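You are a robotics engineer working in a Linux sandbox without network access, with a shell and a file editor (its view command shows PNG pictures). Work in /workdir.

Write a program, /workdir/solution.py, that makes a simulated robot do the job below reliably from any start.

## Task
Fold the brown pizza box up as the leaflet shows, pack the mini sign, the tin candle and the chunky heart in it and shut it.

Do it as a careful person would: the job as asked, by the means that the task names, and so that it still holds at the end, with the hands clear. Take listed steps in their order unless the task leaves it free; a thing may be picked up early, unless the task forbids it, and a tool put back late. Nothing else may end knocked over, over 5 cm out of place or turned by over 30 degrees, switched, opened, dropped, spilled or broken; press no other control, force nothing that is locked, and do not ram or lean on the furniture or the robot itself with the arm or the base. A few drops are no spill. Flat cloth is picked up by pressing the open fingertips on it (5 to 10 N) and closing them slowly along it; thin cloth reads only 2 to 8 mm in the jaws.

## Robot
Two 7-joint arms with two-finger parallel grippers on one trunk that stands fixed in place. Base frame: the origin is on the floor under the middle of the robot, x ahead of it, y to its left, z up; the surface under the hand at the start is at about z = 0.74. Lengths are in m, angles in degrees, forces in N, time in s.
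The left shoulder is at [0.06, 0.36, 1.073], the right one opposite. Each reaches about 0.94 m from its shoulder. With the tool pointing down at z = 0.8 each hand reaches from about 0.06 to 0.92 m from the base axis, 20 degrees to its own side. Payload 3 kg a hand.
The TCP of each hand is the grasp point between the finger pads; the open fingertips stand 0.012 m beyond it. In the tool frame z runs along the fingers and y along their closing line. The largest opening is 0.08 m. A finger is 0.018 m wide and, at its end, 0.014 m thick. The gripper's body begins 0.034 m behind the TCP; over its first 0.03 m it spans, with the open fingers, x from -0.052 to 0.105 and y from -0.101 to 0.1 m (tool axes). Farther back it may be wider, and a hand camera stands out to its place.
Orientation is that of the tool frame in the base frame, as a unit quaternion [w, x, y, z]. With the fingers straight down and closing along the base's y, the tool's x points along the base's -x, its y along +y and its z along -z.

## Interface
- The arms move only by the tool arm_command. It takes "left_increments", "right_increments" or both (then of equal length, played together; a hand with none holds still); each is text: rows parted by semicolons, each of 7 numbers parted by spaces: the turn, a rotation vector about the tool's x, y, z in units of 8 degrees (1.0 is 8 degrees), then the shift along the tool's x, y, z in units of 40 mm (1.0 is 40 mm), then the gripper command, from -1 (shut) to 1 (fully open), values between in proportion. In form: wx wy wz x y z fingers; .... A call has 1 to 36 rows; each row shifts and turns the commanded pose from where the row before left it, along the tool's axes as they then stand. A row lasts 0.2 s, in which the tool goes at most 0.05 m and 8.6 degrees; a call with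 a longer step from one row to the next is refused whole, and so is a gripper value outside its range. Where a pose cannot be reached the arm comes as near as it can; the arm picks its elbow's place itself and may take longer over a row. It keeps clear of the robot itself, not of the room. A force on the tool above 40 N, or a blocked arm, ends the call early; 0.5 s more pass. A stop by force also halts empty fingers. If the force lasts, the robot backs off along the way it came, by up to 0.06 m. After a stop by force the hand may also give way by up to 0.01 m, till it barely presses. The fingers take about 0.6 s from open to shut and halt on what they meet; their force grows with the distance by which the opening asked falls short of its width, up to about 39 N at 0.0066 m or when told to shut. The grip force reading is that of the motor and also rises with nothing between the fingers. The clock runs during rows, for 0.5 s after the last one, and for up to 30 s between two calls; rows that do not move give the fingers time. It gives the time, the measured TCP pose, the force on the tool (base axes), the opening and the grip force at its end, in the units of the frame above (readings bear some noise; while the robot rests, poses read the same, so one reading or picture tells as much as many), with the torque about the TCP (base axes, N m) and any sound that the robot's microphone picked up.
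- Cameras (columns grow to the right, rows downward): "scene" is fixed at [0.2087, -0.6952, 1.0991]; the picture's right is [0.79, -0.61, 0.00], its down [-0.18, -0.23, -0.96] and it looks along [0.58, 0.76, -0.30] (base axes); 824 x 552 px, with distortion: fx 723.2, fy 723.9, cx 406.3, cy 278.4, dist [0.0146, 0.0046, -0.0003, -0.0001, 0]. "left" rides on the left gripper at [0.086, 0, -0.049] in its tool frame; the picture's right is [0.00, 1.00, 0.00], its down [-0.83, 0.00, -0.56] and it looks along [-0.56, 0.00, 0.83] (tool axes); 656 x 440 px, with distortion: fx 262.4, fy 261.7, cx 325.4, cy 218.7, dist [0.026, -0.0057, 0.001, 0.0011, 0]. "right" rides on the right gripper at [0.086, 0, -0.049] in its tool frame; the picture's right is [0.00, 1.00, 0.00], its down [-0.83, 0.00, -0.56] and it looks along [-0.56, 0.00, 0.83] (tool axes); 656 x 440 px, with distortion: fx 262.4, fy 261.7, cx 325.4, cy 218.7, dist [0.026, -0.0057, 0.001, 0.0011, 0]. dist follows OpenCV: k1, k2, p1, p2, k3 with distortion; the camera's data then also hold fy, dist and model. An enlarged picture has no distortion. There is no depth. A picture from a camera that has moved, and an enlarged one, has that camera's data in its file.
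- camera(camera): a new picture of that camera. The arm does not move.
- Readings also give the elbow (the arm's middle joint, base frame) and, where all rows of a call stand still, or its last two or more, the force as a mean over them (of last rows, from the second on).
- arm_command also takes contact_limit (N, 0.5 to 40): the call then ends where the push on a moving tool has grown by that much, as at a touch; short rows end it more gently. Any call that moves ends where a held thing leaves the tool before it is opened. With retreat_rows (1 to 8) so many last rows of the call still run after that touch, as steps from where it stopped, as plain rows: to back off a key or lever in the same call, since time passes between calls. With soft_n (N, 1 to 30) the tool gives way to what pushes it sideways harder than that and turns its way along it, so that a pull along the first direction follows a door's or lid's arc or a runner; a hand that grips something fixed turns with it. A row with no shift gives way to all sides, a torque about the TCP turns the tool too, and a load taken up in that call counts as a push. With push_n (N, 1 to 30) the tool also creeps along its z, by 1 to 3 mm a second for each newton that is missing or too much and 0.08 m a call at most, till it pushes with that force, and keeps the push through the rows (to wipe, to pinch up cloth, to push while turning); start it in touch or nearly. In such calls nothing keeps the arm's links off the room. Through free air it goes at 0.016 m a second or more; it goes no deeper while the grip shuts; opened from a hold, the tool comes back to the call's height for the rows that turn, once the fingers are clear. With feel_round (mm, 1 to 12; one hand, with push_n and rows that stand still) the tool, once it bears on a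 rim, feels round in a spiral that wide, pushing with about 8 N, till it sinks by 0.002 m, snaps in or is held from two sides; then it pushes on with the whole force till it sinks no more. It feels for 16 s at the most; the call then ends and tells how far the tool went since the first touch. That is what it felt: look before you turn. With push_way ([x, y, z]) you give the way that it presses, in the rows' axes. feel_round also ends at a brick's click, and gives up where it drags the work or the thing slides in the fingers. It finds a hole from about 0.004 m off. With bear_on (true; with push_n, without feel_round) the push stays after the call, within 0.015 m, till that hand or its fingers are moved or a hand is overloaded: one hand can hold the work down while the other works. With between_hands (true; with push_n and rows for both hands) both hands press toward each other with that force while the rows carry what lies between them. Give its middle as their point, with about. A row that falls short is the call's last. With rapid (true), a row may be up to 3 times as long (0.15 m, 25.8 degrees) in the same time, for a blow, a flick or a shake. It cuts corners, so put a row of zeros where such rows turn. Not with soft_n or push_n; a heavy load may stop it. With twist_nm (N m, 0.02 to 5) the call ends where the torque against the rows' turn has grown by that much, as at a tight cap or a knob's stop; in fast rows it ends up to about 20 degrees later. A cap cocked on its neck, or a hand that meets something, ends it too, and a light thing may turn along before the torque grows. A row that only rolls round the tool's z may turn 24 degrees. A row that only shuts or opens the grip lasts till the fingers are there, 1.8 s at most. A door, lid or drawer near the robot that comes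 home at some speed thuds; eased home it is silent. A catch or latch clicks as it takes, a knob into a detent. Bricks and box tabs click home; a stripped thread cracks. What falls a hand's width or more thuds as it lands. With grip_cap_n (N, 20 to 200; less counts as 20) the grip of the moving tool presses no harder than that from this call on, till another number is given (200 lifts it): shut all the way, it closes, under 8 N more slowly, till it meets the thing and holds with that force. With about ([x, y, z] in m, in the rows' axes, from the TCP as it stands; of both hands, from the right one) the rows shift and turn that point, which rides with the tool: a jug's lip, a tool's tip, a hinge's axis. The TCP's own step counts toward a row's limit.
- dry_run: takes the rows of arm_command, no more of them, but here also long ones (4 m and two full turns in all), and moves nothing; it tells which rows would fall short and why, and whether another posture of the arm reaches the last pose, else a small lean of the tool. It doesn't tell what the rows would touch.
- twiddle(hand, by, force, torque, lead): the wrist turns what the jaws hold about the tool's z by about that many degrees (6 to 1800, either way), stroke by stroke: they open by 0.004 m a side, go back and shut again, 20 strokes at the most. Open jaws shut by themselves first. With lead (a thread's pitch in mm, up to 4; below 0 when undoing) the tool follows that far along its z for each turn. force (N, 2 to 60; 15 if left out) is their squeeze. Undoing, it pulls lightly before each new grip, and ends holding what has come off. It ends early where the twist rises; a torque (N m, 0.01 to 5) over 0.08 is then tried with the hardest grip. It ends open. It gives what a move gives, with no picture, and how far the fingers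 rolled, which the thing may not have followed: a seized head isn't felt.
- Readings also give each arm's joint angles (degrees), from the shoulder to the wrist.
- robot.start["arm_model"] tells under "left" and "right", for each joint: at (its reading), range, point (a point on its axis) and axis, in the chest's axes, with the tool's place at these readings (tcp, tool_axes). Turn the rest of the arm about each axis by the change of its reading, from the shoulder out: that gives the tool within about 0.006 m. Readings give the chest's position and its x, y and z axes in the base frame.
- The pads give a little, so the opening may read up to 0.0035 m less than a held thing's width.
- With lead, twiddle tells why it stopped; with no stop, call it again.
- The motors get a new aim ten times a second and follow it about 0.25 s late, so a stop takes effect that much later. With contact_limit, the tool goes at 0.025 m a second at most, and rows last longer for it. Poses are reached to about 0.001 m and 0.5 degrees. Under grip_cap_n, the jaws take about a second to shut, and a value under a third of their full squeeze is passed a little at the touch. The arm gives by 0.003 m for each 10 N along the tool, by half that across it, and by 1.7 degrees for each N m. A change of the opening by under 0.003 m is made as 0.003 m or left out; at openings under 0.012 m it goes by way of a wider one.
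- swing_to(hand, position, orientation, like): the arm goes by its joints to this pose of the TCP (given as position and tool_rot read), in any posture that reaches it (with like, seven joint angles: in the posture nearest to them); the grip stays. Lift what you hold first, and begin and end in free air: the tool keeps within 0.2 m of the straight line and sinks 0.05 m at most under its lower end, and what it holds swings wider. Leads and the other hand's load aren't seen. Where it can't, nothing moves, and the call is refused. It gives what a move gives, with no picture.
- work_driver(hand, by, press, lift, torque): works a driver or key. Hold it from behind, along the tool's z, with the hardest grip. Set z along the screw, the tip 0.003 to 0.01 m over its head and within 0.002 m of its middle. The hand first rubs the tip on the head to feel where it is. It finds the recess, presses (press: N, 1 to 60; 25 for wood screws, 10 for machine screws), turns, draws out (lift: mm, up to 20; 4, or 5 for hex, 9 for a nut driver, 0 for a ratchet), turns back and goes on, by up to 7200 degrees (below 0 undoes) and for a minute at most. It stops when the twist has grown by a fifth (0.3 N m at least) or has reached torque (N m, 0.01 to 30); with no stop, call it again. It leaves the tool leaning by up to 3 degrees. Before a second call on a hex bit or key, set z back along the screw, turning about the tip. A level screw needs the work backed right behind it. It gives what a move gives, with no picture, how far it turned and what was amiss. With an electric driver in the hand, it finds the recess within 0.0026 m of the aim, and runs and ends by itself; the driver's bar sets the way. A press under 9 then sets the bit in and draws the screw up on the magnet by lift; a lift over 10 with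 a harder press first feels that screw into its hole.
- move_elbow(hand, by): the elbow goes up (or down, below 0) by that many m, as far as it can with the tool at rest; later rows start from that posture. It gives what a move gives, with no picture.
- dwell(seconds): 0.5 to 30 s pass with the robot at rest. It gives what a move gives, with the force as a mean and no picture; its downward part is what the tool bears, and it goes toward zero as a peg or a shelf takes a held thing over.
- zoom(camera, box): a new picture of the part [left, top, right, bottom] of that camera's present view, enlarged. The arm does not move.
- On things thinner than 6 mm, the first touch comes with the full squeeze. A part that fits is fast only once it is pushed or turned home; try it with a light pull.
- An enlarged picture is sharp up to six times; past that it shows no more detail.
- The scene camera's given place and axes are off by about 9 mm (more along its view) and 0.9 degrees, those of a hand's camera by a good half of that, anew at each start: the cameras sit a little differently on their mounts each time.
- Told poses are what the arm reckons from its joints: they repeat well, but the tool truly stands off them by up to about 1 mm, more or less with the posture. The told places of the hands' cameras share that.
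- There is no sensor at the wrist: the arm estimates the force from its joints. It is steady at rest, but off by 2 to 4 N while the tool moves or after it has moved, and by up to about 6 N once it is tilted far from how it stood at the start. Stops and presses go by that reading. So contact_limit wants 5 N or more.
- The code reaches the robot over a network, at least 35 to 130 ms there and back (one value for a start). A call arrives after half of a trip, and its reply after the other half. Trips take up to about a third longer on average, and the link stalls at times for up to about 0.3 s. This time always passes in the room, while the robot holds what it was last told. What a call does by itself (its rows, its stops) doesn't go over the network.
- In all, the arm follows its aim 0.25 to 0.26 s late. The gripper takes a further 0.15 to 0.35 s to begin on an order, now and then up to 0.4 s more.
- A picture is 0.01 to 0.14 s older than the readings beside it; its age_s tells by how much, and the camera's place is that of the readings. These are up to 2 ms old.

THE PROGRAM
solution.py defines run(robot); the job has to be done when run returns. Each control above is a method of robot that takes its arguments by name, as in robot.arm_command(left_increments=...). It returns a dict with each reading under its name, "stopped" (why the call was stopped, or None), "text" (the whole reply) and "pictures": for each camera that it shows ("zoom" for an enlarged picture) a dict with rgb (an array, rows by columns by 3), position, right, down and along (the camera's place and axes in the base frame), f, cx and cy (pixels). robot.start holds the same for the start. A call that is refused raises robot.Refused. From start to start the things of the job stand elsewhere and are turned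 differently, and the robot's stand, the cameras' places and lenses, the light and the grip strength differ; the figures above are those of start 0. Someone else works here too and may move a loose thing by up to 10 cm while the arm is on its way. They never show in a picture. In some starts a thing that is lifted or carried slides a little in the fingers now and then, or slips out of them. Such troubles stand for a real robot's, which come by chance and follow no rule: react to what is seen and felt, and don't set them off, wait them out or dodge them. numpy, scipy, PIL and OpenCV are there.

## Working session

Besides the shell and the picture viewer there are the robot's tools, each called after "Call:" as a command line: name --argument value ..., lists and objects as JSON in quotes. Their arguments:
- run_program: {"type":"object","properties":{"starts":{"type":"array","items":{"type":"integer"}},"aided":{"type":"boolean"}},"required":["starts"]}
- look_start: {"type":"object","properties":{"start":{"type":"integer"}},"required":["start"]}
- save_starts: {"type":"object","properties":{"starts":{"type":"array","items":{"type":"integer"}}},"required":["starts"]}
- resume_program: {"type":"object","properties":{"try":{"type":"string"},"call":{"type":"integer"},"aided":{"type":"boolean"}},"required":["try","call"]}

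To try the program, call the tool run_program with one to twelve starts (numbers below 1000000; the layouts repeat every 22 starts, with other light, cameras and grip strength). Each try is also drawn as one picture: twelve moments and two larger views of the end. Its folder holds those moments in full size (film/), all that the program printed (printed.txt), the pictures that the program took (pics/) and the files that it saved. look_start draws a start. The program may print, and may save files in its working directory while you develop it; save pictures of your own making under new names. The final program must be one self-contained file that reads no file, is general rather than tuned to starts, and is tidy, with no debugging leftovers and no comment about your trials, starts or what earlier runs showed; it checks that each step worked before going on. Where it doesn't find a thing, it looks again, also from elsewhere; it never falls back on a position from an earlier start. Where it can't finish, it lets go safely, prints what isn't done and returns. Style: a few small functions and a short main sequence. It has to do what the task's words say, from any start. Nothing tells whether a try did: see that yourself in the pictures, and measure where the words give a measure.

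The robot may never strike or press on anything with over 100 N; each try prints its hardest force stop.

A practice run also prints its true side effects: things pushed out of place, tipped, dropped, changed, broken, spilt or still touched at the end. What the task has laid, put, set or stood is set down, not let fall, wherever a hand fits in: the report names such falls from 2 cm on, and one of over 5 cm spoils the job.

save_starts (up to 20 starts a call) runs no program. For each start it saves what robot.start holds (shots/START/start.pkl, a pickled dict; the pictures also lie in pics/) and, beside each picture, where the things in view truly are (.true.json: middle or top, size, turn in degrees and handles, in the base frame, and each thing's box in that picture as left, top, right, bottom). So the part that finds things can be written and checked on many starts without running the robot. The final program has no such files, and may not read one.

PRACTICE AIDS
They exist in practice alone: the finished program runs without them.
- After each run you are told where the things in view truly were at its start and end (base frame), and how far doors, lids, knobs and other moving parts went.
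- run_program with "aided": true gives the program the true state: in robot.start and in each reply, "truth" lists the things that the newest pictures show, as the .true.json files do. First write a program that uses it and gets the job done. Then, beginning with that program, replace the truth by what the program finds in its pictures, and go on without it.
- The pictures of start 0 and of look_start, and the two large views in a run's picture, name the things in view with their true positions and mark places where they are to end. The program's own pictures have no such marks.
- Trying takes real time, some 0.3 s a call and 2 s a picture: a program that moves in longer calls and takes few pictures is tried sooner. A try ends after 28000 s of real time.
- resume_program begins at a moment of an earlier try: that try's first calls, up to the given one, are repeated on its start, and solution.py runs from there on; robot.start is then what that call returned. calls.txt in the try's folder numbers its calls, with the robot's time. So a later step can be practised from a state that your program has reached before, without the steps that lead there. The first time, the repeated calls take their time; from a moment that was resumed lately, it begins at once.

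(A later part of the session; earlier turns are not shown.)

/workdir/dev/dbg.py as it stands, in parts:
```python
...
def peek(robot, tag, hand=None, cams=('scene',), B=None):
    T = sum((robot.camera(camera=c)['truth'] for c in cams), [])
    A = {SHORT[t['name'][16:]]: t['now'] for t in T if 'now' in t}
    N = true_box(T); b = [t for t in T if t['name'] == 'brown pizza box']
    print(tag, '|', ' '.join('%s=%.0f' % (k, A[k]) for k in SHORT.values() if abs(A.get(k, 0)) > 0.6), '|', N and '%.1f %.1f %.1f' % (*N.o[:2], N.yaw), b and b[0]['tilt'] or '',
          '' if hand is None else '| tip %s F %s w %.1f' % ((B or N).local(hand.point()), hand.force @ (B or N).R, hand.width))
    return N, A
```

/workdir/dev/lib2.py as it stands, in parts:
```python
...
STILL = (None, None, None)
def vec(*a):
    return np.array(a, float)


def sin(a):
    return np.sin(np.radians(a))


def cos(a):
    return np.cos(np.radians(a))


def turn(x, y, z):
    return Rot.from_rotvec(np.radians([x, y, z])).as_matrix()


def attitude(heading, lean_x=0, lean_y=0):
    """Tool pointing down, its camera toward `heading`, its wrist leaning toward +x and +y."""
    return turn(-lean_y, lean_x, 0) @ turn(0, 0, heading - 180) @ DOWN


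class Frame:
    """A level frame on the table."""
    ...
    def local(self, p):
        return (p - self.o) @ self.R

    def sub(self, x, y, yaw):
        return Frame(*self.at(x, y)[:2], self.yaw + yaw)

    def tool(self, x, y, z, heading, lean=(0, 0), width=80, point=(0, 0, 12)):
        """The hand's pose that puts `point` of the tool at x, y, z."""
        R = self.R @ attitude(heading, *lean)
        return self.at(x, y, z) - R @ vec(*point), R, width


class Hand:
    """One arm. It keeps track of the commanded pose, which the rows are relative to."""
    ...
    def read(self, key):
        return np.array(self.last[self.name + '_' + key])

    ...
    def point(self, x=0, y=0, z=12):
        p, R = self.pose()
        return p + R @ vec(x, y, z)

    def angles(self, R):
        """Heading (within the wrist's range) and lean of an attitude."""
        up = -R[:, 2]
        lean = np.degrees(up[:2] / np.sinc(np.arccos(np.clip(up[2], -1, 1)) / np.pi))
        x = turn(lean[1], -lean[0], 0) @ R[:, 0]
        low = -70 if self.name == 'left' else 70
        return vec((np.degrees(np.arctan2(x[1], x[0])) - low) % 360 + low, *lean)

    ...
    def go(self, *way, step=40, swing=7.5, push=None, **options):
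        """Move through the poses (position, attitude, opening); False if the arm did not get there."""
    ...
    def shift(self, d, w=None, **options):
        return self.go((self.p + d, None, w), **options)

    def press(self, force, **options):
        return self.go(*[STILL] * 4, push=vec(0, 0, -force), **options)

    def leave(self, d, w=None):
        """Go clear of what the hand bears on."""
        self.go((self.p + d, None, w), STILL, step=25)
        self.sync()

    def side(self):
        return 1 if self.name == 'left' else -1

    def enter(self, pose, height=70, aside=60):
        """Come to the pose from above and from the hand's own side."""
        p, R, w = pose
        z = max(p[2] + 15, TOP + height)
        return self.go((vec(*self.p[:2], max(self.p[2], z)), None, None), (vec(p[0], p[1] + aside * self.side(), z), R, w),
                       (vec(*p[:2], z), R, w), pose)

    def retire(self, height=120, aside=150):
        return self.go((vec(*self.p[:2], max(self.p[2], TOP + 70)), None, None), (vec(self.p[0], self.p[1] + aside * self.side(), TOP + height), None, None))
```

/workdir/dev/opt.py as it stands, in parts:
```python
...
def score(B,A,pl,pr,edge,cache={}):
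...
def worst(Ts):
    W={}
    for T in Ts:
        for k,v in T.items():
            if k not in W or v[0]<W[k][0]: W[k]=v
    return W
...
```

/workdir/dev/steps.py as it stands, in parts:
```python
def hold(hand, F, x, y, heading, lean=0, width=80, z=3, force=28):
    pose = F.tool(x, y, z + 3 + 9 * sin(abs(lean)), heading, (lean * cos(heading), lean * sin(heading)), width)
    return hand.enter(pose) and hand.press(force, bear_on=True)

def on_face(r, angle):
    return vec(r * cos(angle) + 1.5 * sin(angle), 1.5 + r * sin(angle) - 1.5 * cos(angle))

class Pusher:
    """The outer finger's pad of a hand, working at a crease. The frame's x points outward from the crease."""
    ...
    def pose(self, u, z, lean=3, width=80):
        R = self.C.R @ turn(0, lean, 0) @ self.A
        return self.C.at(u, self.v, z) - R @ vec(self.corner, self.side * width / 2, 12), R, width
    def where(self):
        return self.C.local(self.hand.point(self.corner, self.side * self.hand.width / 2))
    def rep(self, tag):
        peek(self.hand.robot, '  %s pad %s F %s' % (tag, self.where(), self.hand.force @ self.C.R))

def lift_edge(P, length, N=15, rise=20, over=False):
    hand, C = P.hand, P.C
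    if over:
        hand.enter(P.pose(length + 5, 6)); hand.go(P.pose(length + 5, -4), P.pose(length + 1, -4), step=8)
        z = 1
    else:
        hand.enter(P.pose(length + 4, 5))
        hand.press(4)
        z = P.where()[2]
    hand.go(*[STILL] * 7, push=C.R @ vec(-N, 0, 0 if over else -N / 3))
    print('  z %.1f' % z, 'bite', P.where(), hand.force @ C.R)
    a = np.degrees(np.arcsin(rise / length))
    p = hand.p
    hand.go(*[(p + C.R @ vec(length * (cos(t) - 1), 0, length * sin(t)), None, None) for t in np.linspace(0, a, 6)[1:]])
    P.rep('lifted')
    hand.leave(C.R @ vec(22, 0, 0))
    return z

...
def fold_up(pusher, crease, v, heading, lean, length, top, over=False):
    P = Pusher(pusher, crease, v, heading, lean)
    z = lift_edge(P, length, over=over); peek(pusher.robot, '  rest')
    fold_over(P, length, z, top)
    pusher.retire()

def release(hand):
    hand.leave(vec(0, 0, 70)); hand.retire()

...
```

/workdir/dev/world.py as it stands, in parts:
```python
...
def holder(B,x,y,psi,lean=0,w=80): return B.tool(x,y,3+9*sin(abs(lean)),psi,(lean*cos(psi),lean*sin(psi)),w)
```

Call:
resume_program --try "044_start6" --call 42 --aided true

```text
start 6: the program ran to its end; ended at 85 s after 23 calls; force stops 1, the hardest at 40 N; side effects: shipper is still touched; picture: runs/045_start6/film.png
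truly, at the start (base frame, m): brown pizza box middle [0.574, 0.095, 0.741], turned -177.0 degrees; mini sign middle [0.618, -0.327, 0.751], turned -92.0 degrees; brown pizza box inside top [0.574, 0.094, 0.743], turned -177.0 degrees; tin candle middle [0.844, -0.317, 0.756], turned -105.0 degrees; chunky heart middle [0.659, 0.348, 0.75], turned 83.0 degrees; brown pizza box front wall middle [0.567, 0.211, 0.741], turned to -0.0 degrees (shut 90.0, open 0.0); brown pizza box wall top middle [0.566, 0.238, 0.741], turned to -0.0 degrees (shut 90.0, open 0.0); brown pizza box inner wall middle [0.564, 0.265, 0.741], turned to 0.0 degrees (shut 90.0, open 0.0); brown pizza box left front ear middle [0.678, 0.219, 0.741], turned to -0.0 degrees (shut 90.0, open 0.0); brown pizza box left side middle [0.684, 0.102, 0.741], turned to 0.0 degrees (shut 90.0, open 0.0); brown pizza box right front ear middle [0.457, 0.206, 0.741], turned to -0.0 degrees (shut 90.0, open 0.0); brown pizza box right lid wing middle [0.486, -0.139, 0.741], turned to 0.0 degrees (shut 90.0, open 0.0); brown pizza box right side middle [0.463, 0.089, 0.741], turned to -0.0 degrees (shut 90.0, open 0.0); brown pizza box lid flap middle [0.593, -0.236, 0.741], turned to 0.0 degrees (shut 90.0, open 0.0); brown pizza box lid middle [0.587, -0.131, 0.741], turned to 0.0 degrees (shut 90.0, open 0.0); brown pizza box back wall middle [0.58, -0.02, 0.741], turned to -0.0 degrees (shut 90.0, open 0.0)
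truly, at the end (base frame, m): brown pizza box middle [0.573, 0.105, 0.741], turned -177.0 degrees; mini sign middle [0.618, -0.327, 0.751], turned -92.0 degrees; brown pizza box inside top [0.573, 0.103, 0.743], turned -177.0 degrees; tin candle middle [0.844, -0.317, 0.756], turned -105.0 degrees; chunky heart middle [0.659, 0.348, 0.75], turned 83.0 degrees; brown pizza box right back ear middle [0.469, -0.017, 0.742], turned to 0.3 degrees (shut 90.0, open 0.0); brown pizza box front wall middle [0.566, 0.22, 0.742], turned to 0.0 degrees (shut 90.0, open 0.0); brown pizza box right side middle [0.462, 0.098, 0.742], turned to 0.0 degrees (shut 90.0, open 0.0); brown pizza box wall top middle [0.564, 0.247, 0.742], turned to -0.0 degrees (shut 90.0, open 0.0); brown pizza box left side middle [0.667, 0.11, 0.764], turned to 69.9 degrees (shut 90.0, open 0.0); brown pizza box back wall middle [0.579, -0.011, 0.741], turned to 0.0 degrees (shut 90.0, open 0.0); brown pizza box left front ear middle [0.661, 0.227, 0.764], turned to -1.2 degrees (shut 90.0, open 0.0); brown pizza box inner wall middle [0.563, 0.274, 0.742], turned to -0.0 degrees (shut 90.0, open 0.0); brown pizza box right front ear middle [0.456, 0.215, 0.742], turned to 0.0 degrees (shut 90.0, open 0.0); brown pizza box right lid wing middle [0.486, -0.13, 0.742], turned to 0.6 degrees (shut 90.0, open 0.0); brown pizza box lid middle [0.586, -0.121, 0.741], turned to -0.0 degrees (shut 90.0, open 0.0)
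truly, parts that move: brown pizza box front wall turns from 90 (shut) to 0 (open) degrees: -0 at the start, -0 to -0 on the way, 0 at the end; brown pizza box wall top turns from 90 (shut) to 0 (open) degrees: -0 at the start, -0 to -0 on the way, -0 at the end; brown pizza box inner wall turns from 90 (shut) to 0 (open) degrees: 0 at the start, 0 to 0 on the way, -0 at the end; brown pizza box left front ear turns from 90 (shut) to 0 (open) degrees: -0 at the start, -1.8 to -0 on the way, -1.2 at the end; brown pizza box left side turns from 90 (shut) to 0 (open) degrees: 0 at the start, 0 to 135.3 on the way, 69.9 at the end; brown pizza box right front ear turns from 90 (shut) to 0 (open) degrees: -0 at the start, -0 to -0 on the way, 0 at the end; brown pizza box right lid wing turns from 90 (shut) to 0 (open) degrees: 0 at the start, 0 to 0.6 on the way, 0.6 at the end; brown pizza box right side turns from 90 (shut) to 0 (open) degrees: -0 at the start, -0 to 0.3 on the way, 0 at the end
start | fFE=-1 fBE=-1 | 552.3 102.0 -0.3  
   STOP left stopped in row 2 (left hand): the force on the tool passed its limit at 40 N (the readings are from after the 
hold | fS=70 fFE=-1 | 552.2 102.0 0.0  | tip [20.7 54.9  3.7] F [ 0.4 -1.2  0.5] w 79.6
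  down pad [48.2 79.9 -4.6] F [ 0.9 -2.   0.4] | fS=70 fFE=-1 | 552.6 102.0 -0.2  
  N pad [42.8 80.6 -4.5] F [ 0.9 -1.3 -0.1] | fS=70 fFE=-1 | 556.4 102.4 0.3  
[20.6 55.1  3.7] [ 1.8 -0.4 -0.6]
  N pad [34.5 80.4 -3.9] F [ 2.  -1.8 -0.4] | fS=70 fFE=-1 | 563.4 103.8 1.5  
[20.6 55.1  3.7] [ 1.4 -0.8 -0.5]
  N pad [22.9 80.4 -4.4] F [ 1.5 -1.7  0.7] | fS=70 fFE=-1 | 572.6 104.8 3.4  
[20.5 55.   3.7] [ 1.2 -1.2 -0.8]
  z pad [22.6 80.3 -0.4] F [ 1.7 -2.   0.2] | fS=70 fFE=-1 | 572.6 104.8 3.4  
  z pad [22.9 80.3  1.9] F [ 0.5 -1.3  0.2] | fS=70 fFE=-1 | 572.6 104.8 3.4  
  z pad [21.  80.2  8.2] F [ 0.7 -1.7 -0.6] | fS=70 fFE=-1 | 572.6 104.8 3.4  
  z pad [19.1 80.  15.9] F [ 0.3 -1.1  0.2] | fS=70 fFE=-1 | 572.6 104.8 3.4
```

```bash
cd /workdir; python3 - <<'E'
s=open('dev/steps.py').read()
s=s.replace("return hand.enter(pose) and hand.press(force, bear_on=True)","ok = hand.enter(pose) and hand.press(6) and hand.press(force, bear_on=True)\n    print('  hold', F.local(hand.point()), hand.force @ F.R)\n    return ok")
open('dev/steps.py','w').write(s)
E
dev/mk <<'E'
def run(robot):
    L,R=Hand(robot,'left'),Hand(robot,'right')
    B,A=peek(robot,'start')
    hold(L, B, 20, 55, 90); peek(robot,'hold',L)
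    P=Pusher(R,B.sub(-86.6, 0, 180), 80, 90, 20)
    R.enter(P.pose(58, 6,6)); R.go(P.pose(58, -4,6), P.pose(53, -4,6), step=8); P.rep('down')
    for N in (4,8,12):
        R.go(*[STILL] * 5, push=P.C.R @ vec(-N, 0, 0)); P.rep('N'); L.last=R.last; print(B.local(L.point()),L.force)
    robot.camera(camera='right'); robot.camera(camera='left')
    p=R.p
    for z in (3,6,12,20):
        R.go((p+P.C.R@vec(np.sqrt(48**2-z*z)-48,0,z),None,None),step=4); P.rep('z')
E
```

```text
(no output)
```

Call:
resume_program --try "044_start6" --call 42 --aided true

```text
start 6: the program ran to its end; ended at 87 s after 24 calls; force stops 0; side effects: shipper is still touched; shipper right side is still touched; picture: runs/046_start6/film.png
truly, at the start (base frame, m): brown pizza box middle [0.574, 0.095, 0.741], turned -177.0 degrees; mini sign middle [0.618, -0.327, 0.751], turned -92.0 degrees; brown pizza box inside top [0.574, 0.094, 0.743], turned -177.0 degrees; tin candle middle [0.844, -0.317, 0.756], turned -105.0 degrees; chunky heart middle [0.659, 0.348, 0.75], turned 83.0 degrees; brown pizza box front wall middle [0.567, 0.211, 0.741], turned to -0.0 degrees (shut 90.0, open 0.0); brown pizza box wall top middle [0.566, 0.238, 0.741], turned to -0.0 degrees (shut 90.0, open 0.0); brown pizza box inner wall middle [0.564, 0.265, 0.741], turned to 0.0 degrees (shut 90.0, open 0.0); brown pizza box left front ear middle [0.678, 0.219, 0.741], turned to -0.0 degrees (shut 90.0, open 0.0); brown pizza box left side middle [0.684, 0.102, 0.741], turned to 0.0 degrees (shut 90.0, open 0.0); brown pizza box right front ear middle [0.457, 0.206, 0.741], turned to -0.0 degrees (shut 90.0, open 0.0); brown pizza box right lid wing middle [0.486, -0.139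, 0.741], turned to 0.0 degrees (shut 90.0, open 0.0); brown pizza box right side middle [0.463, 0.089, 0.741], turned to -0.0 degrees (shut 90.0, open 0.0); brown pizza box lid flap middle [0.593, -0.236, 0.741], turned to 0.0 degrees (shut 90.0, open 0.0); brown pizza box lid middle [0.587, -0.131, 0.741], turned to 0.0 degrees (shut 90.0, open 0.0); brown pizza box back wall middle [0.58, -0.02, 0.741], turned to -0.0 degrees (shut 90.0, open 0.0)
truly, at the end (base frame, m): brown pizza box middle [0.557, 0.101, 0.741], turned -179.0 degrees; mini sign middle [0.618, -0.327, 0.751], turned -92.0 degrees; brown pizza box inside top [0.557, 0.099, 0.743], turned -179.0 degrees; tin candle middle [0.844, -0.317, 0.756], turned -105.0 degrees; brown pizza box right back ear middle [0.45, -0.016, 0.749], turned to 0.3 degrees (shut 90.0, open 0.0); brown pizza box front wall middle [0.555, 0.216, 0.741], turned to 0.0 degrees (shut 90.0, open 0.0); brown pizza box right side middle [0.448, 0.099, 0.749], turned to 19.0 degrees (shut 90.0, open 0.0); brown pizza box wall top middle [0.554, 0.244, 0.742], turned to -0.0 degrees (shut 90.0, open 0.0); brown pizza box left side middle [0.652, 0.102, 0.764], turned to 70.1 degrees (shut 90.0, open 0.0); brown pizza box left front ear middle [0.65, 0.22, 0.764], turned to -1.2 degrees (shut 90.0, open 0.0); brown pizza box back wall middle [0.559, -0.015, 0.741], turned to 0.0 degrees (shut 90.0, open 0.0); brown pizza box inner wall middle [0.554, 0.271, 0.742], turned to -0.0 degrees (shut 90.0, open 0.0); brown pizza box right front ear middle [0.446, 0.216, 0.749], turned to 0.0 degrees (shut 90.0, open 0.0); brown pizza box right lid wing middle [0.46, -0.131, 0.742], turned to 0.6 degrees (shut 90.0, open 0.0); brown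 pizza box lid middle [0.561, -0.126, 0.742], turned to -0.0 degrees (shut 90.0, open 0.0); brown pizza box left back ear middle [0.654, -0.013, 0.764], turned to -1.2 degrees (shut 90.0, open 0.0)
truly, parts that move: brown pizza box front wall turns from 90 (shut) to 0 (open) degrees: -0 at the start, -0 to -0 on the way, 0 at the end; brown pizza box wall top turns from 90 (shut) to 0 (open) degrees: -0 at the start, -0 to -0 on the way, -0 at the end; brown pizza box inner wall turns from 90 (shut) to 0 (open) degrees: 0 at the start, 0 to 0 on the way, -0 at the end; brown pizza box left front ear turns from 90 (shut) to 0 (open) degrees: -0 at the start, -1.2 to -0 on the way, -1.2 at the end; brown pizza box left side turns from 90 (shut) to 0 (open) degrees: 0 at the start, 0 to 70.1 on the way, 70.1 at the end; brown pizza box right front ear turns from 90 (shut) to 0 (open) degrees: -0 at the start, -0 to -0 on the way, 0 at the end; brown pizza box right lid wing turns from 90 (shut) to 0 (open) degrees: 0 at the start, 0 to 0.6 on the way, 0.6 at the end; brown pizza box right side turns from 90 (shut) to 0 (open) degrees: -0 at the start, -0 to 19 on the way, 19 at the end
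start | fFE=-1 fBE=-1 | 552.3 102.0 -0.3  
  hold [20.3 55.3  3.4] [-7.6  4.  26.5]
hold | fS=70 fFE=-1 | 552.6 102.0 -0.2  | tip [20.2 55.2  3.4] F [-7.6  4.  26.5] w 79.4
  down pad [53.  80.6 -3.5] F [ 1.1 -1.1 -0.8] | fS=70 fFE=-1 | 552.8 101.8 0.0  
  N pad [50.5 80.6 -3.4] F [ 2.4 -1.2 -0.2] | fS=70 fFE=-1 | 552.8 101.8 0.0  
[20.7 55.   3.4] [-7.6  4.  28.8]
  N pad [45.6 81.  -3.4] F [ 5.6 -2.3 -0.4] | fS=70 fFE=-1 | 553.4 101.2 0.2  
[21.1 54.6  3.3] [-5.6  3.1 27.7]
  N pad [42.1 80.8 -3.9] F [ 9.8 -0.  -1.3] | fS=70 fFE=-1 | 555.8 100.8 0.6  
[22.9 54.4  3.2] [-0.4  2.1 26.2]
  z pad [42.  80.8 -2. ] F [10.  -0.4 -1.3] | fS=70 nS=3 fFE=-1 fBE=-1 | 556.2 100.8 0.6  
  z pad [42.  80.9  1.2] F [ 9.7  0.2 -2.3] | fS=70 nS=4 fFE=-1 fBE=-1 | 556.2 100.8 0.6  
  z pad [41.5 81.   6.5] F [11.  -0.5 -2.9] | fS=70 nS=10 fFE=-1 fBE=-1 | 556.4 100.8 0.8  
  z pad [38.6 81.6 13.8] F [ 9.7  3.1 -2.8] | fS=70 nS=19 fFE=-1 fBE=-1 | 556.8 100.6 1.1
```

```bash
cd /workdir; cat >> dev/lib2.py <<'E'


def rect(x0, x1, y0, y1):
    return [(x0, y0), (x1, y0), (x1, y1), (x0, y1)]


# The blank's panels: parent, a point of the crease, the way outward from it, and the outline when flat.
PANELS = {'base': (None, None, None, rect(-86.6, 86.6, -91.5, 91.5)),
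          'FW': ('base', (0, 91.5), (0, 1), rect(-85, 85, 91.5, 139.7)),
          'WT': ('FW', (0, 139.7), (0, 1), rect(-83.5, 83.5, 139.7, 146.4)),
          'IW': ('WT', (0, 146.4), (0, 1), rect(-82, 82, 146.4, 191.5)),
          'BW': ('base', (0, -91.5), (0, -1), rect(-85, 85, -139.7, -91.5)),
          'LID': ('BW', (0, -139.7), (0, -1), rect(-82, 82, -312.5, -139.7)),
          'FLAP': ('LID', (0, -312.5), (0, -1), [(-76, -312.5), (76, -312.5), (65.5, -351.7), (-65.5, -351.7)])}
for n, s in (('f', 1), ('n', -1)):
    PANELS[n + 'S'] = ('base', (86.6 * s, 0), (s, 0), rect(86.6 * s, 134.6 * s, -88.2, 88.2))
    PANELS[n + 'FE'] = (n + 'S', (0, 88.2), (0, 1), rect(90 * s, 133 * s, 88.2, 147))
    PANELS[n + 'BE'] = (n + 'S', (0, -88.2), (0, -1), rect(90 * s, 133 * s, -143, -88.2))
    PANELS[n + 'W'] = ('LID', (82 * s, 0), (s, 0), [(82 * s, -305), (122.3 * s, -290), (122.3 * s, -192), (82 * s, -146)])


def folded(name, angles):
    """Turn and shift that take a panel from the flat blank to its place at these crease angles."""
    parent, point, out, _ = PANELS[name]
    if parent is None:
        return np.eye(3), np.zeros(3)
    R, o = turn(*(angles.get(name, 0) * vec(out[1], -out[0], 0))), vec(*point, 1.5)
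    Rp, tp = folded(parent, angles)
    return Rp @ R, Rp @ (o - R @ o) + tp
E
python3 - <<'E'
s=open('/workdir/dev/steps.py').read()
s=s.replace("ok = hand.enter(pose) and hand.press(6) and hand.press(force, bear_on=True)","ok = hand.enter(pose) and hand.press(6)\n    out = hand.p[:2] - (60, 360 * hand.side())\n    back = vec(*out, 0) / np.linalg.norm(out) * -0.11 * (force - 6)\n    ok = ok and hand.go((hand.p + back, None, None), STILL, STILL, STILL, push=vec(0, 0, -force), bear_on=True)")
s=s.replace("hand.enter(P.pose(length + 5, 6)); hand.go(P.pose(length + 5, -4), P.pose(length + 1, -4), step=8)\n        z = 1","hand.enter(P.pose(length + 8, 6, 6)); hand.go(P.pose(length + 8, -4, 6), P.pose(length + 2, -4, 6), step=8)\n        z, N = 0, 11")
s+='''
def ear_way(B, A, ear, heading, lean, top=150, reach=44, z=25):
    """Poses in which the shut fingers just touch the ear's outer face, as it swings in."""
    s, e = np.sign(PANELS[ear][3][0][0]), PANELS[ear][2][1]
    T = attitude(heading, *lean)
    corners = np.array([T @ vec(a, b, -c) for a in (9, -9) for b in (14, -14) for c in (0, 25)])
    way = []
    for a in (-22, *np.linspace(0, top, 16)):
        R, t = folded(ear, {**A, ear: a})
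        P, n = R @ vec(111 * s, (88.2 + reach) * e, 0) + t, -R[:, 2]
        tip, level = vec(*P[:2], z), vec(*n[:2], 0)
        tip -= level * ((tip + corners - P) @ n).min() / (level @ n)
        way.append(B.tool(*tip, heading, lean, 0))
    return way

def fold_ear(hand, B, A, ear, heading, lean, top=150):
    way = ear_way(B, A, ear, heading, lean, top)
    hand.enter(way[0], height=90, aside=0)
    hand.go(*way[1:10]); peek(hand.robot, '  mid', hand, B=B)
    hand.go(*way[10:], STILL); peek(hand.robot, '  top', hand, B=B)
    hand.go(*way[-2:7:-2]); hand.shift(vec(0, 0, 65))
'''
open('/workdir/dev/steps.py','w').write(s)
E
cat > dev/c1.py <<'E'
from opt import *
exec(open('lib2.py').read()); exec(open('steps.py').read())
def chk(tag,B,A,Ls,Rs,edge=450):
    n=max(len(Ls),len(Rs)); As=A if isinstance(A,list) else [A]*n
    W=worst([score(B,a,l,r,edge) for a,l,r in zip(As,Ls*(n//len(Ls)),Rs*(n//len(Rs)))])
    print(tag,' '.join(f'{k}={v[0]:.0f}'+'/'.join(v[1:]) for k,v in sorted(W.items(),key=lambda kv:kv[1][0])[:5]))
E
cd dev; cat > c2.py <<'E'
from c1 import *
for edge in (450,560):
  B=Frame(edge+100,100,0); A={'fS':70,'nS':70}
  for ear in ('fFE','nFE'):
    for lean in (10,20):
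      w=ear_way(B,A,ear,90,(0,lean))
      chk((edge,ear,lean),B,[{**A,ear:a} for a in (0,*np.linspace(0,150,16))],w,[holder(B,0,-75,270)],edge)
E
python3 c2.py
```

```text
(450, 'fFE', 10) arms=1wrist5/wrist6b rcard=4body/fS lcard=16body/fFE lleaf=37 rtable=98
(450, 'fFE', 20) arms=3wrist5/wrist6b rcard=4body/fS lcard=22body/fFE lleaf=34 ltable=78
(450, 'nFE', 10) arms=-29wrist5/wrist5 rcard=4body/fS lcard=16body/nFE rtable=98 ljoint=102
(450, 'nFE', 20) rcard=4body/fS arms=10wrist5/wrist5 lcard=22body/nFE ltable=78 rtable=98
(560, 'fFE', 10) rcard=4body/nS arms=5wrist5/wrist6b lcard=16body/fFE lreach=37 lleaf=37
(560, 'fFE', 20) rcard=4body/nS arms=18wrist5/wrist6b lcard=22body/fFE lleaf=34 lreach=38
(560, 'nFE', 10) arms=-26wrist5/wrist5 rcard=4body/nS lcard=16body/nFE rreach=55 rtable=99
(560, 'nFE', 20) arms=-22wrist5/wrist5 rcard=4body/nS lcard=22body/nFE rreach=55 ltable=78
```

```bash
cd /workdir; dev/mk <<'E'
def run(robot):
    L,R=Hand(robot,'left'),Hand(robot,'right')
    B,A=peek(robot,'start')
    hold(L, B, 20, 55, 90)
    fold_up(R, B.sub(-86.6, 0, 180), 80, 90, 20, 48, 142, True)
    release(L); B, A = peek(robot, 'near side')
    A={'fS':70,'nS':70}
    hold(R,B,0,-175,270)
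    for ear in ('fFE','nFE'):
        fold_ear(L,B,A,ear,90,(0,15)); B,_=peek(robot,ear)
    L.retire(); release(R); peek(robot,'end')
E
```

```text
(no output)
```

Call:
resume_program --try "044_start6" --call 42 --aided true

```text
start 6: the program ran to its end; ended at 126 s after 44 calls; force stops 0; side effects: none; picture: runs/047_start6/film.png
truly, at the start (base frame, m): brown pizza box middle [0.574, 0.095, 0.741], turned -177.0 degrees; mini sign middle [0.618, -0.327, 0.751], turned -92.0 degrees; brown pizza box inside top [0.574, 0.094, 0.743], turned -177.0 degrees; tin candle middle [0.844, -0.317, 0.756], turned -105.0 degrees; chunky heart middle [0.659, 0.348, 0.75], turned 83.0 degrees; brown pizza box front wall middle [0.567, 0.211, 0.741], turned to -0.0 degrees (shut 90.0, open 0.0); brown pizza box wall top middle [0.566, 0.238, 0.741], turned to -0.0 degrees (shut 90.0, open 0.0); brown pizza box inner wall middle [0.564, 0.265, 0.741], turned to 0.0 degrees (shut 90.0, open 0.0); brown pizza box left front ear middle [0.678, 0.219, 0.741], turned to -0.0 degrees (shut 90.0, open 0.0); brown pizza box left side middle [0.684, 0.102, 0.741], turned to 0.0 degrees (shut 90.0, open 0.0); brown pizza box right front ear middle [0.457, 0.206, 0.741], turned to -0.0 degrees (shut 90.0, open 0.0); brown pizza box right lid wing middle [0.486, -0.139, 0.741], turned to 0.0 degrees (shut 90.0, open 0.0); brown pizza box right side middle [0.463, 0.089, 0.741], turned to -0.0 degrees (shut 90.0, open 0.0); brown pizza box lid flap middle [0.593, -0.236, 0.741], turned to 0.0 degrees (shut 90.0, open 0.0); brown pizza box lid middle [0.587, -0.131, 0.741], turned to 0.0 degrees (shut 90.0, open 0.0); brown pizza box back wall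 middle [0.58, -0.02, 0.741], turned to -0.0 degrees (shut 90.0, open 0.0)
truly, at the end (base frame, m): brown pizza box middle [0.555, 0.101, 0.742], turned -179.0 degrees; mini sign middle [0.618, -0.327, 0.751], turned -92.0 degrees; brown pizza box inside top [0.555, 0.099, 0.743], turned -179.0 degrees; tin candle middle [0.844, -0.317, 0.756], turned -105.0 degrees; chunky heart middle [0.659, 0.348, 0.75], turned 83.0 degrees; brown pizza box lid flap middle [0.56, -0.231, 0.742], turned to 0.2 degrees (shut 90.0, open 0.0); brown pizza box lid middle [0.559, -0.125, 0.741], turned to 0.4 degrees (shut 90.0, open 0.0); brown pizza box inner wall middle [0.552, 0.271, 0.742], turned to -0.0 degrees (shut 90.0, open 0.0); brown pizza box wall top middle [0.552, 0.244, 0.742], turned to -0.0 degrees (shut 90.0, open 0.0); brown pizza box right lid wing middle [0.458, -0.13, 0.742], turned to 0.6 degrees (shut 90.0, open 0.0); brown pizza box left lid wing middle [0.659, -0.127, 0.742], turned to 0.3 degrees (shut 90.0, open 0.0); brown pizza box right front ear middle [0.442, 0.217, 0.742], turned to 0.2 degrees (shut 90.0, open 0.0); brown pizza box front wall middle [0.553, 0.217, 0.742], turned to 0.2 degrees (shut 90.0, open 0.0); brown pizza box left front ear middle [0.623, 0.197, 0.775], turned to 77.1 degrees (shut 90.0, open 0.0); brown pizza box back wall middle [0.557, -0.015, 0.742], turned to -0.5 degrees (shut 90.0, open 0.0); brown pizza box left back ear middle [0.653, -0.012, 0.764], turned to -1.2 degrees (shut 90.0, open 0.0)
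truly, parts that move: brown pizza box front wall turns from 90 (shut) to 0 (open) degrees: -0 at the start, -0 to 0.2 on the way, 0.2 at the end; brown pizza box wall top turns from 90 (shut) to 0 (open) degrees: -0 at the start, -0 to -0 on the way, -0 at the end; brown pizza box inner wall turns from 90 (shut) to 0 (open) degrees: 0 at the start, 0 to 0 on the way, -0 at the end; brown pizza box left front ear turns from 90 (shut) to 0 (open) degrees: -0 at the start, -1.2 to 149.4 on the way, 77.1 at the end; brown pizza box left side turns from 90 (shut) to 0 (open) degrees: 0 at the start, 0 to 82.9 on the way, 66.3 at the end; brown pizza box right front ear turns from 90 (shut) to 0 (open) degrees: -0 at the start, -0 to 0.2 on the way, 0.2 at the end; brown pizza box right lid wing turns from 90 (shut) to 0 (open) degrees: 0 at the start, 0 to 0.6 on the way, 0.6 at the end; brown pizza box right side turns from 90 (shut) to 0 (open) degrees: -0 at the start, -0 to 0.3 on the way, 0 at the end
start | fFE=-1 fBE=-1 | 552.3 102.0 -0.3  
  hold [20.3 55.3  3.4] [-1.8  1.1 29.3]
  z 0.0 bite [44.3 79.6 -4.2] [ 9.4 -0.6 -1.1]
  lifted pad [35.3 80.5 16.8] F [ 1.3 -1.9 -0.1] | fS=70 fFE=-1 | 555.2 101.4 1.1  
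  rest | fS=70 fFE=-1 fBE=-1 | 555.2 101.4 1.1  
  45 pad [29.3 79.1 31.3] F [ 2.4 -0.9 -0.1] | fS=70 fFE=-1 | 555.2 101.4 1.1  
  top pad [-31.1  79.3  27.9] F [-0.5 -1.   0.5] | fS=70 fFE=-1 fBE=-1 | 555.0 101.2 1.1  
near side | fFE=-1 | 554.7 101.0 0.9  
  hold [   0.6 -173.9    2.9] [-3.  -2.6 27.9]
  mid | fS=83 fFE=80 fBE=-1 BW=-1 LID=1 | 554.6 101.4 1.0  | tip [ 56.6 107.2  24.6] F [ 1.5  0.7 -0.9] w 0.0
  top | fS=68 fFE=149 fBE=-1 BW=-1 LID=1 | 554.6 101.4 1.0  | tip [57.9 59.7 24.5] F [ 0.2  1.2 -1.2] w 0.0
fFE | fS=66 fFE=77 fBE=-1 BW=-1 | 554.6 101.4 1.0  
  mid | fFE=77 fBE=-1 BW=-1 | 554.7 101.3 0.9  | tip [-55.7 107.7  24.8] F [ 1. -0. -2.] w 0.0
  top | fBE=-1 | 554.6 101.3 0.9  | tip [-57.2  60.3  24.5] F [ 0.3  1.6 -1.1] w 0.0
nFE | fFE=77 fBE=-1 | 554.7 101.3 0.9  
end | fFE=77 fBE=-1 | 554.7 101.0 0.9
```

```bash
cd /workdir; python3 - <<'E'
s=open('/workdir/dev/steps.py').read()
a=s.index('def lift_edge'); b=s.index('def release')
s=s[:a]+'''def lift_edge(P, length, N=15, rise=20):
    hand, C = P.hand, P.C
    hand.enter(P.pose(length + 4, 5))
    hand.press(4)
    z = P.where()[2]
    hand.go(*[STILL] * 7, push=C.R @ vec(-N, 0, -N / 3))
    print('  z %.1f' % z, 'bite', P.where(), hand.force @ C.R)
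    a = np.degrees(np.arcsin(rise / length))
    p = hand.p
    hand.go(*[(p + C.R @ vec(length * (cos(t) - 1), 0, length * sin(t)), None, None) for t in np.linspace(0, a, 6)[1:]])
    P.rep('lifted')
    hand.leave(C.R @ vec(22, 0, 0))
    return z

def fold_up(hand, crease, v, heading, lean, length, top, over=False, lean_top=22, width_top=45):
    P = Pusher(hand, crease, v, heading, lean)
    floor, lean0, lap0, squeeze = (-30, 20, 12, 3) if over else (lift_edge(P, length), 3, 4, 5)
    def at(a):
        lean, width = np.interp(a, (40, 135), (lean0, lean_top)), np.interp(a, (45, 100), (80, width_top))
        lap = np.interp(a, (45, 75), (lap0, 8))
        u, z = on_face(length, a) - lap * vec(sin(lean), cos(lean)) if a < 90 - lean else on_face(length - lap, a)
        return P.pose(u - np.interp(a, (60, 110), (squeeze, 0)), max(z, floor), lean, width)
    if over:
        hand.enter(P.pose(length + 8, -12, lean0)); hand.go(at(0), step=8)
    else:
        hand.go(P.pose(length + 8, floor), P.pose(length, floor), step=8)
    hand.go(*[at(a) for a in np.arange(5, 50, 5)]); P.rep('45')
    hand.go(*[at(a) for a in np.linspace(50, top, 12)], STILL); P.rep('top')
    hand.go(*[at(a) for a in np.linspace(top, 100, 4)], P.pose(25, 50, 12, width_top), P.pose(25, 70, 12, width_top))
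    hand.retire()

'''+s[b:]
open('/workdir/dev/steps.py','w').write(s)
E
dev/mk <<'E'
def run(robot):
    L,R=Hand(robot,'left'),Hand(robot,'right')
    B,A=peek(robot,'start')
    hold(L, B, 20, 55, 90)
    fold_up(R, B.sub(-86.6, 0, 180), 80, 90, 20, 48, 146, True)
    release(L); B, A = peek(robot, 'near side')
    A={'fS':70,'nS':70}
    hold(R,B,0,-175,270)
    for ear in ('fFE','nFE'):
        fold_ear(L,B,A,ear,90,(0,15)); B,_=peek(robot,ear)
    L.retire(); release(R); peek(robot,'end')
E
```

```text
(no output)
```

Call:
resume_program --try "044_start6" --call 42 --aided true

```text
start 6: the program ran to its end; ended at 120 s after 38 calls; force stops 0; side effects: none; picture: runs/048_start6/film.png
truly, at the start (base frame, m): brown pizza box middle [0.574, 0.095, 0.741], turned -177.0 degrees; mini sign middle [0.618, -0.327, 0.751], turned -92.0 degrees; brown pizza box inside top [0.574, 0.094, 0.743], turned -177.0 degrees; tin candle middle [0.844, -0.317, 0.756], turned -105.0 degrees; chunky heart middle [0.659, 0.348, 0.75], turned 83.0 degrees; brown pizza box front wall middle [0.567, 0.211, 0.741], turned to -0.0 degrees (shut 90.0, open 0.0); brown pizza box wall top middle [0.566, 0.238, 0.741], turned to -0.0 degrees (shut 90.0, open 0.0); brown pizza box inner wall middle [0.564, 0.265, 0.741], turned to 0.0 degrees (shut 90.0, open 0.0); brown pizza box left front ear middle [0.678, 0.219, 0.741], turned to -0.0 degrees (shut 90.0, open 0.0); brown pizza box left side middle [0.684, 0.102, 0.741], turned to 0.0 degrees (shut 90.0, open 0.0); brown pizza box right front ear middle [0.457, 0.206, 0.741], turned to -0.0 degrees (shut 90.0, open 0.0); brown pizza box right lid wing middle [0.486, -0.139, 0.741], turned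 to 0.0 degrees (shut 90.0, open 0.0); brown pizza box right side middle [0.463, 0.089, 0.741], turned to -0.0 degrees (shut 90.0, open 0.0); brown pizza box lid flap middle [0.593, -0.236, 0.741], turned to 0.0 degrees (shut 90.0, open 0.0); brown pizza box lid middle [0.587, -0.131, 0.741], turned to 0.0 degrees (shut 90.0, open 0.0); brown pizza box back wall middle [0.58, -0.02, 0.741], turned to -0.0 degrees (shut 90.0, open 0.0)
truly, at the end (base frame, m): brown pizza box middle [0.553, 0.102, 0.742], turned -180.0 degrees; mini sign middle [0.618, -0.327, 0.751], turned -92.0 degrees; brown pizza box inside top [0.553, 0.1, 0.743], turned -180.0 degrees; tin candle middle [0.844, -0.317, 0.756], turned -105.0 degrees; chunky heart middle [0.659, 0.348, 0.75], turned 83.0 degrees; brown pizza box lid flap middle [0.555, -0.231, 0.742], turned to 0.2 degrees (shut 90.0, open 0.0); brown pizza box lid middle [0.554, -0.125, 0.741], turned to 0.1 degrees (shut 90.0, open 0.0); brown pizza box inner wall middle [0.552, 0.272, 0.742], turned to -0.0 degrees (shut 90.0, open 0.0); brown pizza box wall top middle [0.553, 0.245, 0.742], turned to -0.0 degrees (shut 90.0, open 0.0); brown pizza box right lid wing middle [0.454, -0.128, 0.742], turned to 0.6 degrees (shut 90.0, open 0.0); brown pizza box left lid wing middle [0.655, -0.127, 0.742], turned to 0.3 degrees (shut 90.0, open 0.0); brown pizza box right front ear middle [0.484, 0.196, 0.775], turned to 77.9 degrees (shut 90.0, open 0.0); brown pizza box front wall middle [0.553, 0.217, 0.742], turned to 0.1 degrees (shut 90.0, open 0.0); brown pizza box left front ear middle [0.623, 0.197, 0.775], turned to 77.2 degrees (shut 90.0, open 0.0); brown pizza box back wall middle [0.554, -0.014, 0.742], turned to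 -0.1 degrees (shut 90.0, open 0.0); brown pizza box right back ear middle [0.458, -0.014, 0.764], turned to -0.6 degrees (shut 90.0, open 0.0)
truly, parts that move: brown pizza box front wall turns from 90 (shut) to 0 (open) degrees: -0 at the start, -0 to 0.1 on the way, 0.1 at the end; brown pizza box wall top turns from 90 (shut) to 0 (open) degrees: -0 at the start, -0 to -0 on the way, -0 at the end; brown pizza box inner wall turns from 90 (shut) to 0 (open) degrees: 0 at the start, 0 to 0 on the way, -0 at the end; brown pizza box left front ear turns from 90 (shut) to 0 (open) degrees: -0 at the start, -1.2 to 150 on the way, 77.2 at the end; brown pizza box left side turns from 90 (shut) to 0 (open) degrees: 0 at the start, 0 to 82.9 on the way, 66.4 at the end; brown pizza box right front ear turns from 90 (shut) to 0 (open) degrees: -0 at the start, -6.6 to 149.6 on the way, 77.9 at the end; brown pizza box right lid wing turns from 90 (shut) to 0 (open) degrees: 0 at the start, 0 to 0.6 on the way, 0.6 at the end; brown pizza box right side turns from 90 (shut) to 0 (open) degrees: -0 at the start, -0 to 138.2 on the way, 67.5 at the end
start | fFE=-1 fBE=-1 | 552.3 102.0 -0.3  
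  hold [20.3 55.2  3.4] [-1.2  0.6 28.6]
  45 pad [30.8 81.  21.7] F [ 5.8  2.1 -2.5] | fS=70 nS=43 fFE=-1 | 552.8 101.8 0.0  
  top pad [-30.6  79.9  28.6] F [ 5.8 -1.   7.3] | fS=70 nS=138 fFE=-1 nFE=-7 fBE=-1 nBE=-7 | 553.4 101.6 0.3  
near side | fFE=-1 | 553.3 101.7 0.3  
  hold [   0.2 -174.7    3. ] [-3.8 -2.6 27. ]
  mid | fS=83 fFE=80 fBE=-1 | 553.4 101.6 0.3  | tip [ 56.8 106.7  25. ] F [0.6 1.5 0. ] w 0.0
  top | fS=68 fFE=150 fBE=-1 | 553.4 101.6 0.3  | tip [58.5 59.1 24.7] F [-1.2  0.5 -0.7] w 0.0
fFE | fS=66 fFE=77 fBE=-1 | 553.4 101.6 0.3  
  mid | nS=85 nFE=80 fBE=-1 | 553.4 101.6 0.3  | tip [-55.6 106.4  24.5] F [ 1.5  3.  -0.1] w 0.0
  top | nS=70 nFE=150 fBE=-1 | 553.4 101.6 0.3  | tip [-56.6  59.4  25.3] F [0.9 1.3 0.7] w 0.0
nFE | nS=68 nFE=78 fBE=-1 | 553.4 101.6 0.3  
end | fFE=77 nFE=78 | 553.3 101.7 0.3
```

```bash
cd /workdir; cat >> dev/steps.py <<'E'

def raise_front(L, R, B):
    hold(R, B, 0, -55, 270)
    fold_up(L, B.sub(0, 91.5, 90), 0, 90, 0, 100, 65, N=10, squeeze=3, lean0=3, lean_top=50)
    release(R)

def roll_front(L, R, B, w=38):
    hold(R, B, 0, -175, 270)
    def at(y, z, width=w):
        """The inner finger's back corner at y, z."""
        return B.tool(0, y, z, 180, (0, 0), width, (0, -width / 2 - 14, 12))
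    rep = lambda t: peek(L.robot, '  ' + t, L, B=B)
    way = [at(93 + 100 * cos(a), 100 * sin(a) - 16) for a in np.arange(25, 91, 5)]
    L.enter(way[0], 110, 0)
    L.go(*way[1:8], step=8); rep('60')
    L.go(*way[8:], step=8); rep('90')
    for a0 in (0, 30, 60):
        L.go(*[at(88 - 36 * sin(a) + 4 * cos(a), 50 + 36 * cos(a) + 1 * sin(a)) for a in a0 + np.arange(7.5, 31, 7.5)]); rep('roll %d' % (a0 + 30))
    y = 96 - w - 14
    for z in (44, 30, 14):
        L.go(at(y, z), step=4); rep('down %d' % z)
    release(R); rep('free')
    L.robot.camera(camera='left')
    for width in (28, 18, 12, 0):
        L.go((B.tool(0, 96 - max(width, 14) / 2, 14, 180)[0], None, width), STILL, STILL, STILL); rep('shut %d' % width); print(L.last['text'][-200:] if 'click' in L.last['text'] else '')
    L.go((None, None, 30), STILL, STILL); L.shift(vec(0, 0, 60))
E
python3 - <<'E'
s=open('/workdir/dev/steps.py').read()
s=s.replace("over=False, lean_top=22, width_top=45):","over=False, lean_top=22, width_top=45, N=15, squeeze=5, lean0=3):").replace("(lift_edge(P, length), 3, 4, 5)","(lift_edge(P, length, N), lean0, 4, squeeze)")
s=s.replace("    hand.go(*[at(a) for a in np.linspace(top, 100, 4)], P.pose(25, 50, 12, width_top), P.pose(25, 70, 12, width_top))\n","    if top > 100:\n        hand.go(*[at(a) for a in np.linspace(top, 100, 4)], P.pose(25, 50, 12, width_top), P.pose(25, 70, 12, width_top))\n    else:\n        hand.go(*[at(a) for a in np.linspace(top, top / 2, 4)]); hand.shift(crease.R @ vec(15, 0, 0)); hand.shift(vec(0, 0, 50))\n")
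open('/workdir/dev/steps.py','w').write(s)
E
tail -2 runs/048_start6/calls.txt
dev/mk <<'E'
def run(robot):
    L,R=Hand(robot,'left'),Hand(robot,'right')
    B,A=peek(robot,'start')
    raise_front(L,R,B); B,A=peek(robot,'raised')
    roll_front(L,R,B); peek(robot,'end',cams=('left','scene'))
E
```

```text
79 119.5 s arm_command
80 119.6 s camera
```

Call:
resume_program --try "048_start6" --call 80 --aided true

```text
start 6: the program ran to its end; ended at 187 s after 58 calls; force stops 7, the hardest at 48 N; side effects: none; picture: runs/049_start6/film.png
truly, at the start (base frame, m): brown pizza box middle [0.574, 0.095, 0.741], turned -177.0 degrees; mini sign middle [0.618, -0.327, 0.751], turned -92.0 degrees; brown pizza box inside top [0.574, 0.094, 0.743], turned -177.0 degrees; tin candle middle [0.844, -0.317, 0.756], turned -105.0 degrees; chunky heart middle [0.659, 0.348, 0.75], turned 83.0 degrees; brown pizza box front wall middle [0.567, 0.211, 0.741], turned to -0.0 degrees (shut 90.0, open 0.0); brown pizza box wall top middle [0.566, 0.238, 0.741], turned to -0.0 degrees (shut 90.0, open 0.0); brown pizza box inner wall middle [0.564, 0.265, 0.741], turned to 0.0 degrees (shut 90.0, open 0.0); brown pizza box left front ear middle [0.678, 0.219, 0.741], turned to -0.0 degrees (shut 90.0, open 0.0); brown pizza box left side middle [0.684, 0.102, 0.741], turned to 0.0 degrees (shut 90.0, open 0.0); brown pizza box right front ear middle [0.457, 0.206, 0.741], turned to -0.0 degrees (shut 90.0, open 0.0); brown pizza box right lid wing middle [0.486, -0.139, 0.741], turned to 0.0 degrees (shut 90.0, open 0.0); brown pizza box right side middle [0.463, 0.089, 0.741], turned to -0.0 degrees (shut 90.0, open 0.0); brown pizza box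 lid flap middle [0.593, -0.236, 0.741], turned to 0.0 degrees (shut 90.0, open 0.0); brown pizza box lid middle [0.587, -0.131, 0.741], turned to 0.0 degrees (shut 90.0, open 0.0); brown pizza box back wall middle [0.58, -0.02, 0.741], turned to -0.0 degrees (shut 90.0, open 0.0)
truly, at the end (base frame, m): brown pizza box middle [0.562, 0.06, 0.741], turned -179.0 degrees; mini sign middle [0.62, -0.336, 0.751], turned -89.0 degrees; brown pizza box inside top [0.562, 0.059, 0.743], turned -179.0 degrees; tin candle middle [0.844, -0.317, 0.756], turned -105.0 degrees; chunky heart middle [0.659, 0.348, 0.75], turned 83.0 degrees; brown pizza box inner wall middle [0.56, 0.178, 0.812], turned to 1.5 degrees (shut 90.0, open 0.0); brown pizza box wall top middle [0.56, 0.178, 0.785], turned to 33.0 degrees (shut 90.0, open 0.0); brown pizza box front wall middle [0.56, 0.165, 0.762], turned to 57.0 degrees (shut 90.0, open 0.0); brown pizza box left front ear middle [0.628, 0.156, 0.774], turned to 77.4 degrees (shut 90.0, open 0.0); brown pizza box right front ear middle [0.493, 0.154, 0.773], turned to 78.1 degrees (shut 90.0, open 0.0); brown pizza box lid flap middle [0.566, -0.272, 0.742], turned to 0.2 degrees (shut 90.0, open 0.0); brown pizza box lid middle [0.565, -0.166, 0.741], turned to 0.0 degrees (shut 90.0, open 0.0); brown pizza box right lid wing middle [0.464, -0.17, 0.742], turned to 0.5 degrees (shut 90.0, open 0.0); brown pizza box left lid wing middle [0.665, -0.168, 0.742], turned to 0.3 degrees (shut 90.0, open 0.0); brown pizza box left side middle [0.656, 0.062, 0.764], turned to 70.3 degrees (shut 90.0, open 0.0); brown pizza box right side middle [0.467, 0.059, 0.764], turned to 71.4 degrees (shut 90.0, open 0.0)
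truly, parts that move: brown pizza box front wall turns from 90 (shut) to 0 (open) degrees: -0 at the start, -0 to 100.5 on the way, 57 at the end; brown pizza box wall top turns from 90 (shut) to 0 (open) degrees: -0 at the start, -0 to 61.1 on the way, 33 at the end; brown pizza box inner wall turns from 90 (shut) to 0 (open) degrees: 0 at the start, 0 to 14.6 on the way, 1.5 at the end; brown pizza box left front ear turns from 90 (shut) to 0 (open) degrees: -0 at the start, -1.2 to 150 on the way, 77.4 at the end; brown pizza box left side turns from 90 (shut) to 0 (open) degrees: 0 at the start, 0 to 82.9 on the way, 70.3 at the end; brown pizza box right front ear turns from 90 (shut) to 0 (open) degrees: -0 at the start, -6.6 to 149.6 on the way, 78.1 at the end; brown pizza box right lid wing turns from 90 (shut) to 0 (open) degrees: 0 at the start, 0 to 0.6 on the way, 0.5 at the end; brown pizza box right side turns from 90 (shut) to 0 (open) degrees: -0 at the start, -0 to 138.2 on the way, 71.4 at the end
E=77 nFE=78 fBE=-1 FW=52 WT=11 IW=5 | 553.7 101.7 0.3  | tip [ -0.4 176.9  71. ] F [ 1.   1.6 -0.5] w 38.3
  90 | fFE=86 nFE=86 fBE=-1 FW=83 WT=13 IW=6 | 553.7 101.7 0.3  | tip [  0.  126.6  83.7] F [0.5 2.1 1. ] w 38.3
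  roll 30 | fFE=105 nFE=106 fBE=-1 FW=96 WT=12 IW=6 | 553.7 101.7 0.3  | tip [ -0.4 107.5  82. ] F [2.7 2.1 0.7] w 38.3
  roll 60 | fFE=118 nFE=117 fBE=-1 FW=99 WT=33 IW=13 | 553.7 101.7 0.3  | tip [-0.2 91.  71. ] F [0.2 0.3 7.2] w 38.5
  roll 90 | fFE=134 nFE=134 fBE=-1 FW=100 WT=50 IW=15 | 553.7 101.7 0.3  | tip [-0.1 83.4 58.6] F [-3.8  1.8 19.7] w 38.5
   STOP left stopped in row 3 (left hand): the force on the tool passed its limit at 40 N (the readings are from after the 
  down 44 | fFE=135 nFE=135 fBE=-1 FW=100 WT=54 IW=12 | 554.3 100.7 0.3  | tip [ 1.  81.1 59. ] F [-1.1  2.2  7. ] w 38.3
   STOP left stopped in row 6 (left hand): the force on the tool passed its limit at 48 N (the readings are from after the 
  down 30 | fFE=134 nFE=134 fBE=-1 FW=100 WT=55 IW=11 | 555.3 99.3 0.3  | tip [ 2.3 78.8 59.4] F [-0.5 -0.3  6.7] w 38.5
   STOP left stopped in row 6 (left hand): the force on the tool passed its limit at 44 N (the readings are from after the 
  down 14 | fFE=135 nFE=135 fBE=-1 FW=100 WT=56 IW=11 | 556.0 98.0 0.0  | tip [ 3.4 76.7 58.5] F [ 1.2 -1.4  3.8] w 38.7
  free | fS=73 nS=73 fFE=135 nFE=135 FW=100 WT=56 IW=11 | 556.3 98.1 0.1  | tip [ 3.4 76.7 58.5] F [ 1.2 -1.4  3.8] w 38.7
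   STOP left stopped in row 2 (left hand): the force on the tool passed its limit at 46 N (the readings are from after the 
  shut 28 | fS=74 nS=74 fFE=135 nFE=135 FW=99 WT=58 IW=10 | 557.5 100.1 -0.1  | tip [ 5.1 73.6 57.8] F [-1.5  1.3  5.9] w 27.5

   STOP left stopped in row 2 (left hand): the force on the tool passed its limit at 47 N (the readings are from after the 
  shut 18 | fS=74 nS=74 fFE=134 nFE=134 FW=98 WT=59 IW=10 | 558.6 98.6 0.4  | tip [ 6.  73.1 57.5] F [0.2 0.6 5.6] w 28.8

   STOP left stopped in row 2 (left hand): the force on the tool passed its limit at 45 N (the readings are from after the 
  shut 12 | fS=75 nS=75 fFE=133 nFE=132 FW=98 WT=60 IW=10 | 560.7 106.1 0.6  | tip [ 7.8 72.7 57.6] F [0.4 1.7 5.4] w 11.9

   STOP left stopped in row 3 (left hand): the force on the tool passed its limit at 40 N (the readings are from after the 
  shut 0 | fS=76 nS=76 fFE=130 nFE=130 FW=97 WT=61 IW=9 | 561.7 102.9 0.6  | tip [ 8.8 73.6 57.8] F [1.3 0.7 2.5] w 15.1

end | fS=70 nS=71 fFE=77 nFE=78 FW=57 WT=33 IW=2 | 561.7 60.4 1.0
```

```bash
cd /workdir; python3 - <<'E'
s=open('/workdir/dev/steps.py').read()
s=s.replace("    if top > 100:\n","    if holder:\n        release(holder)\n        for a0, a1 in ((top, 152), (152, 162), (162, 172), (172, 180)):\n            hand.go(*[at(a) for a in np.linspace(a0, a1, 4)[1:]], STILL); P.rep(a1)\n        top = 180\n    if top > 100:\n").replace("squeeze=5, lean0=3):","squeeze=5, lean0=3, holder=None):").replace("np.linspace(top, 100, 4)","np.linspace(top, 100, 6)")
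open('/workdir/dev/steps.py','w').write(s)
E
dev/mk <<'E'
def run(robot):
    L,R=Hand(robot,'left'),Hand(robot,'right')
    B,A=peek(robot,'start')
    hold(L, B, 20, 55, 90)
    fold_up(R, B.sub(-86.6, 0, 180), 80, 90, 20, 48, 140, True, holder=L)
    B, A = peek(robot, 'near side',cams=('right','scene'))
E
```

```text
(no output)
```

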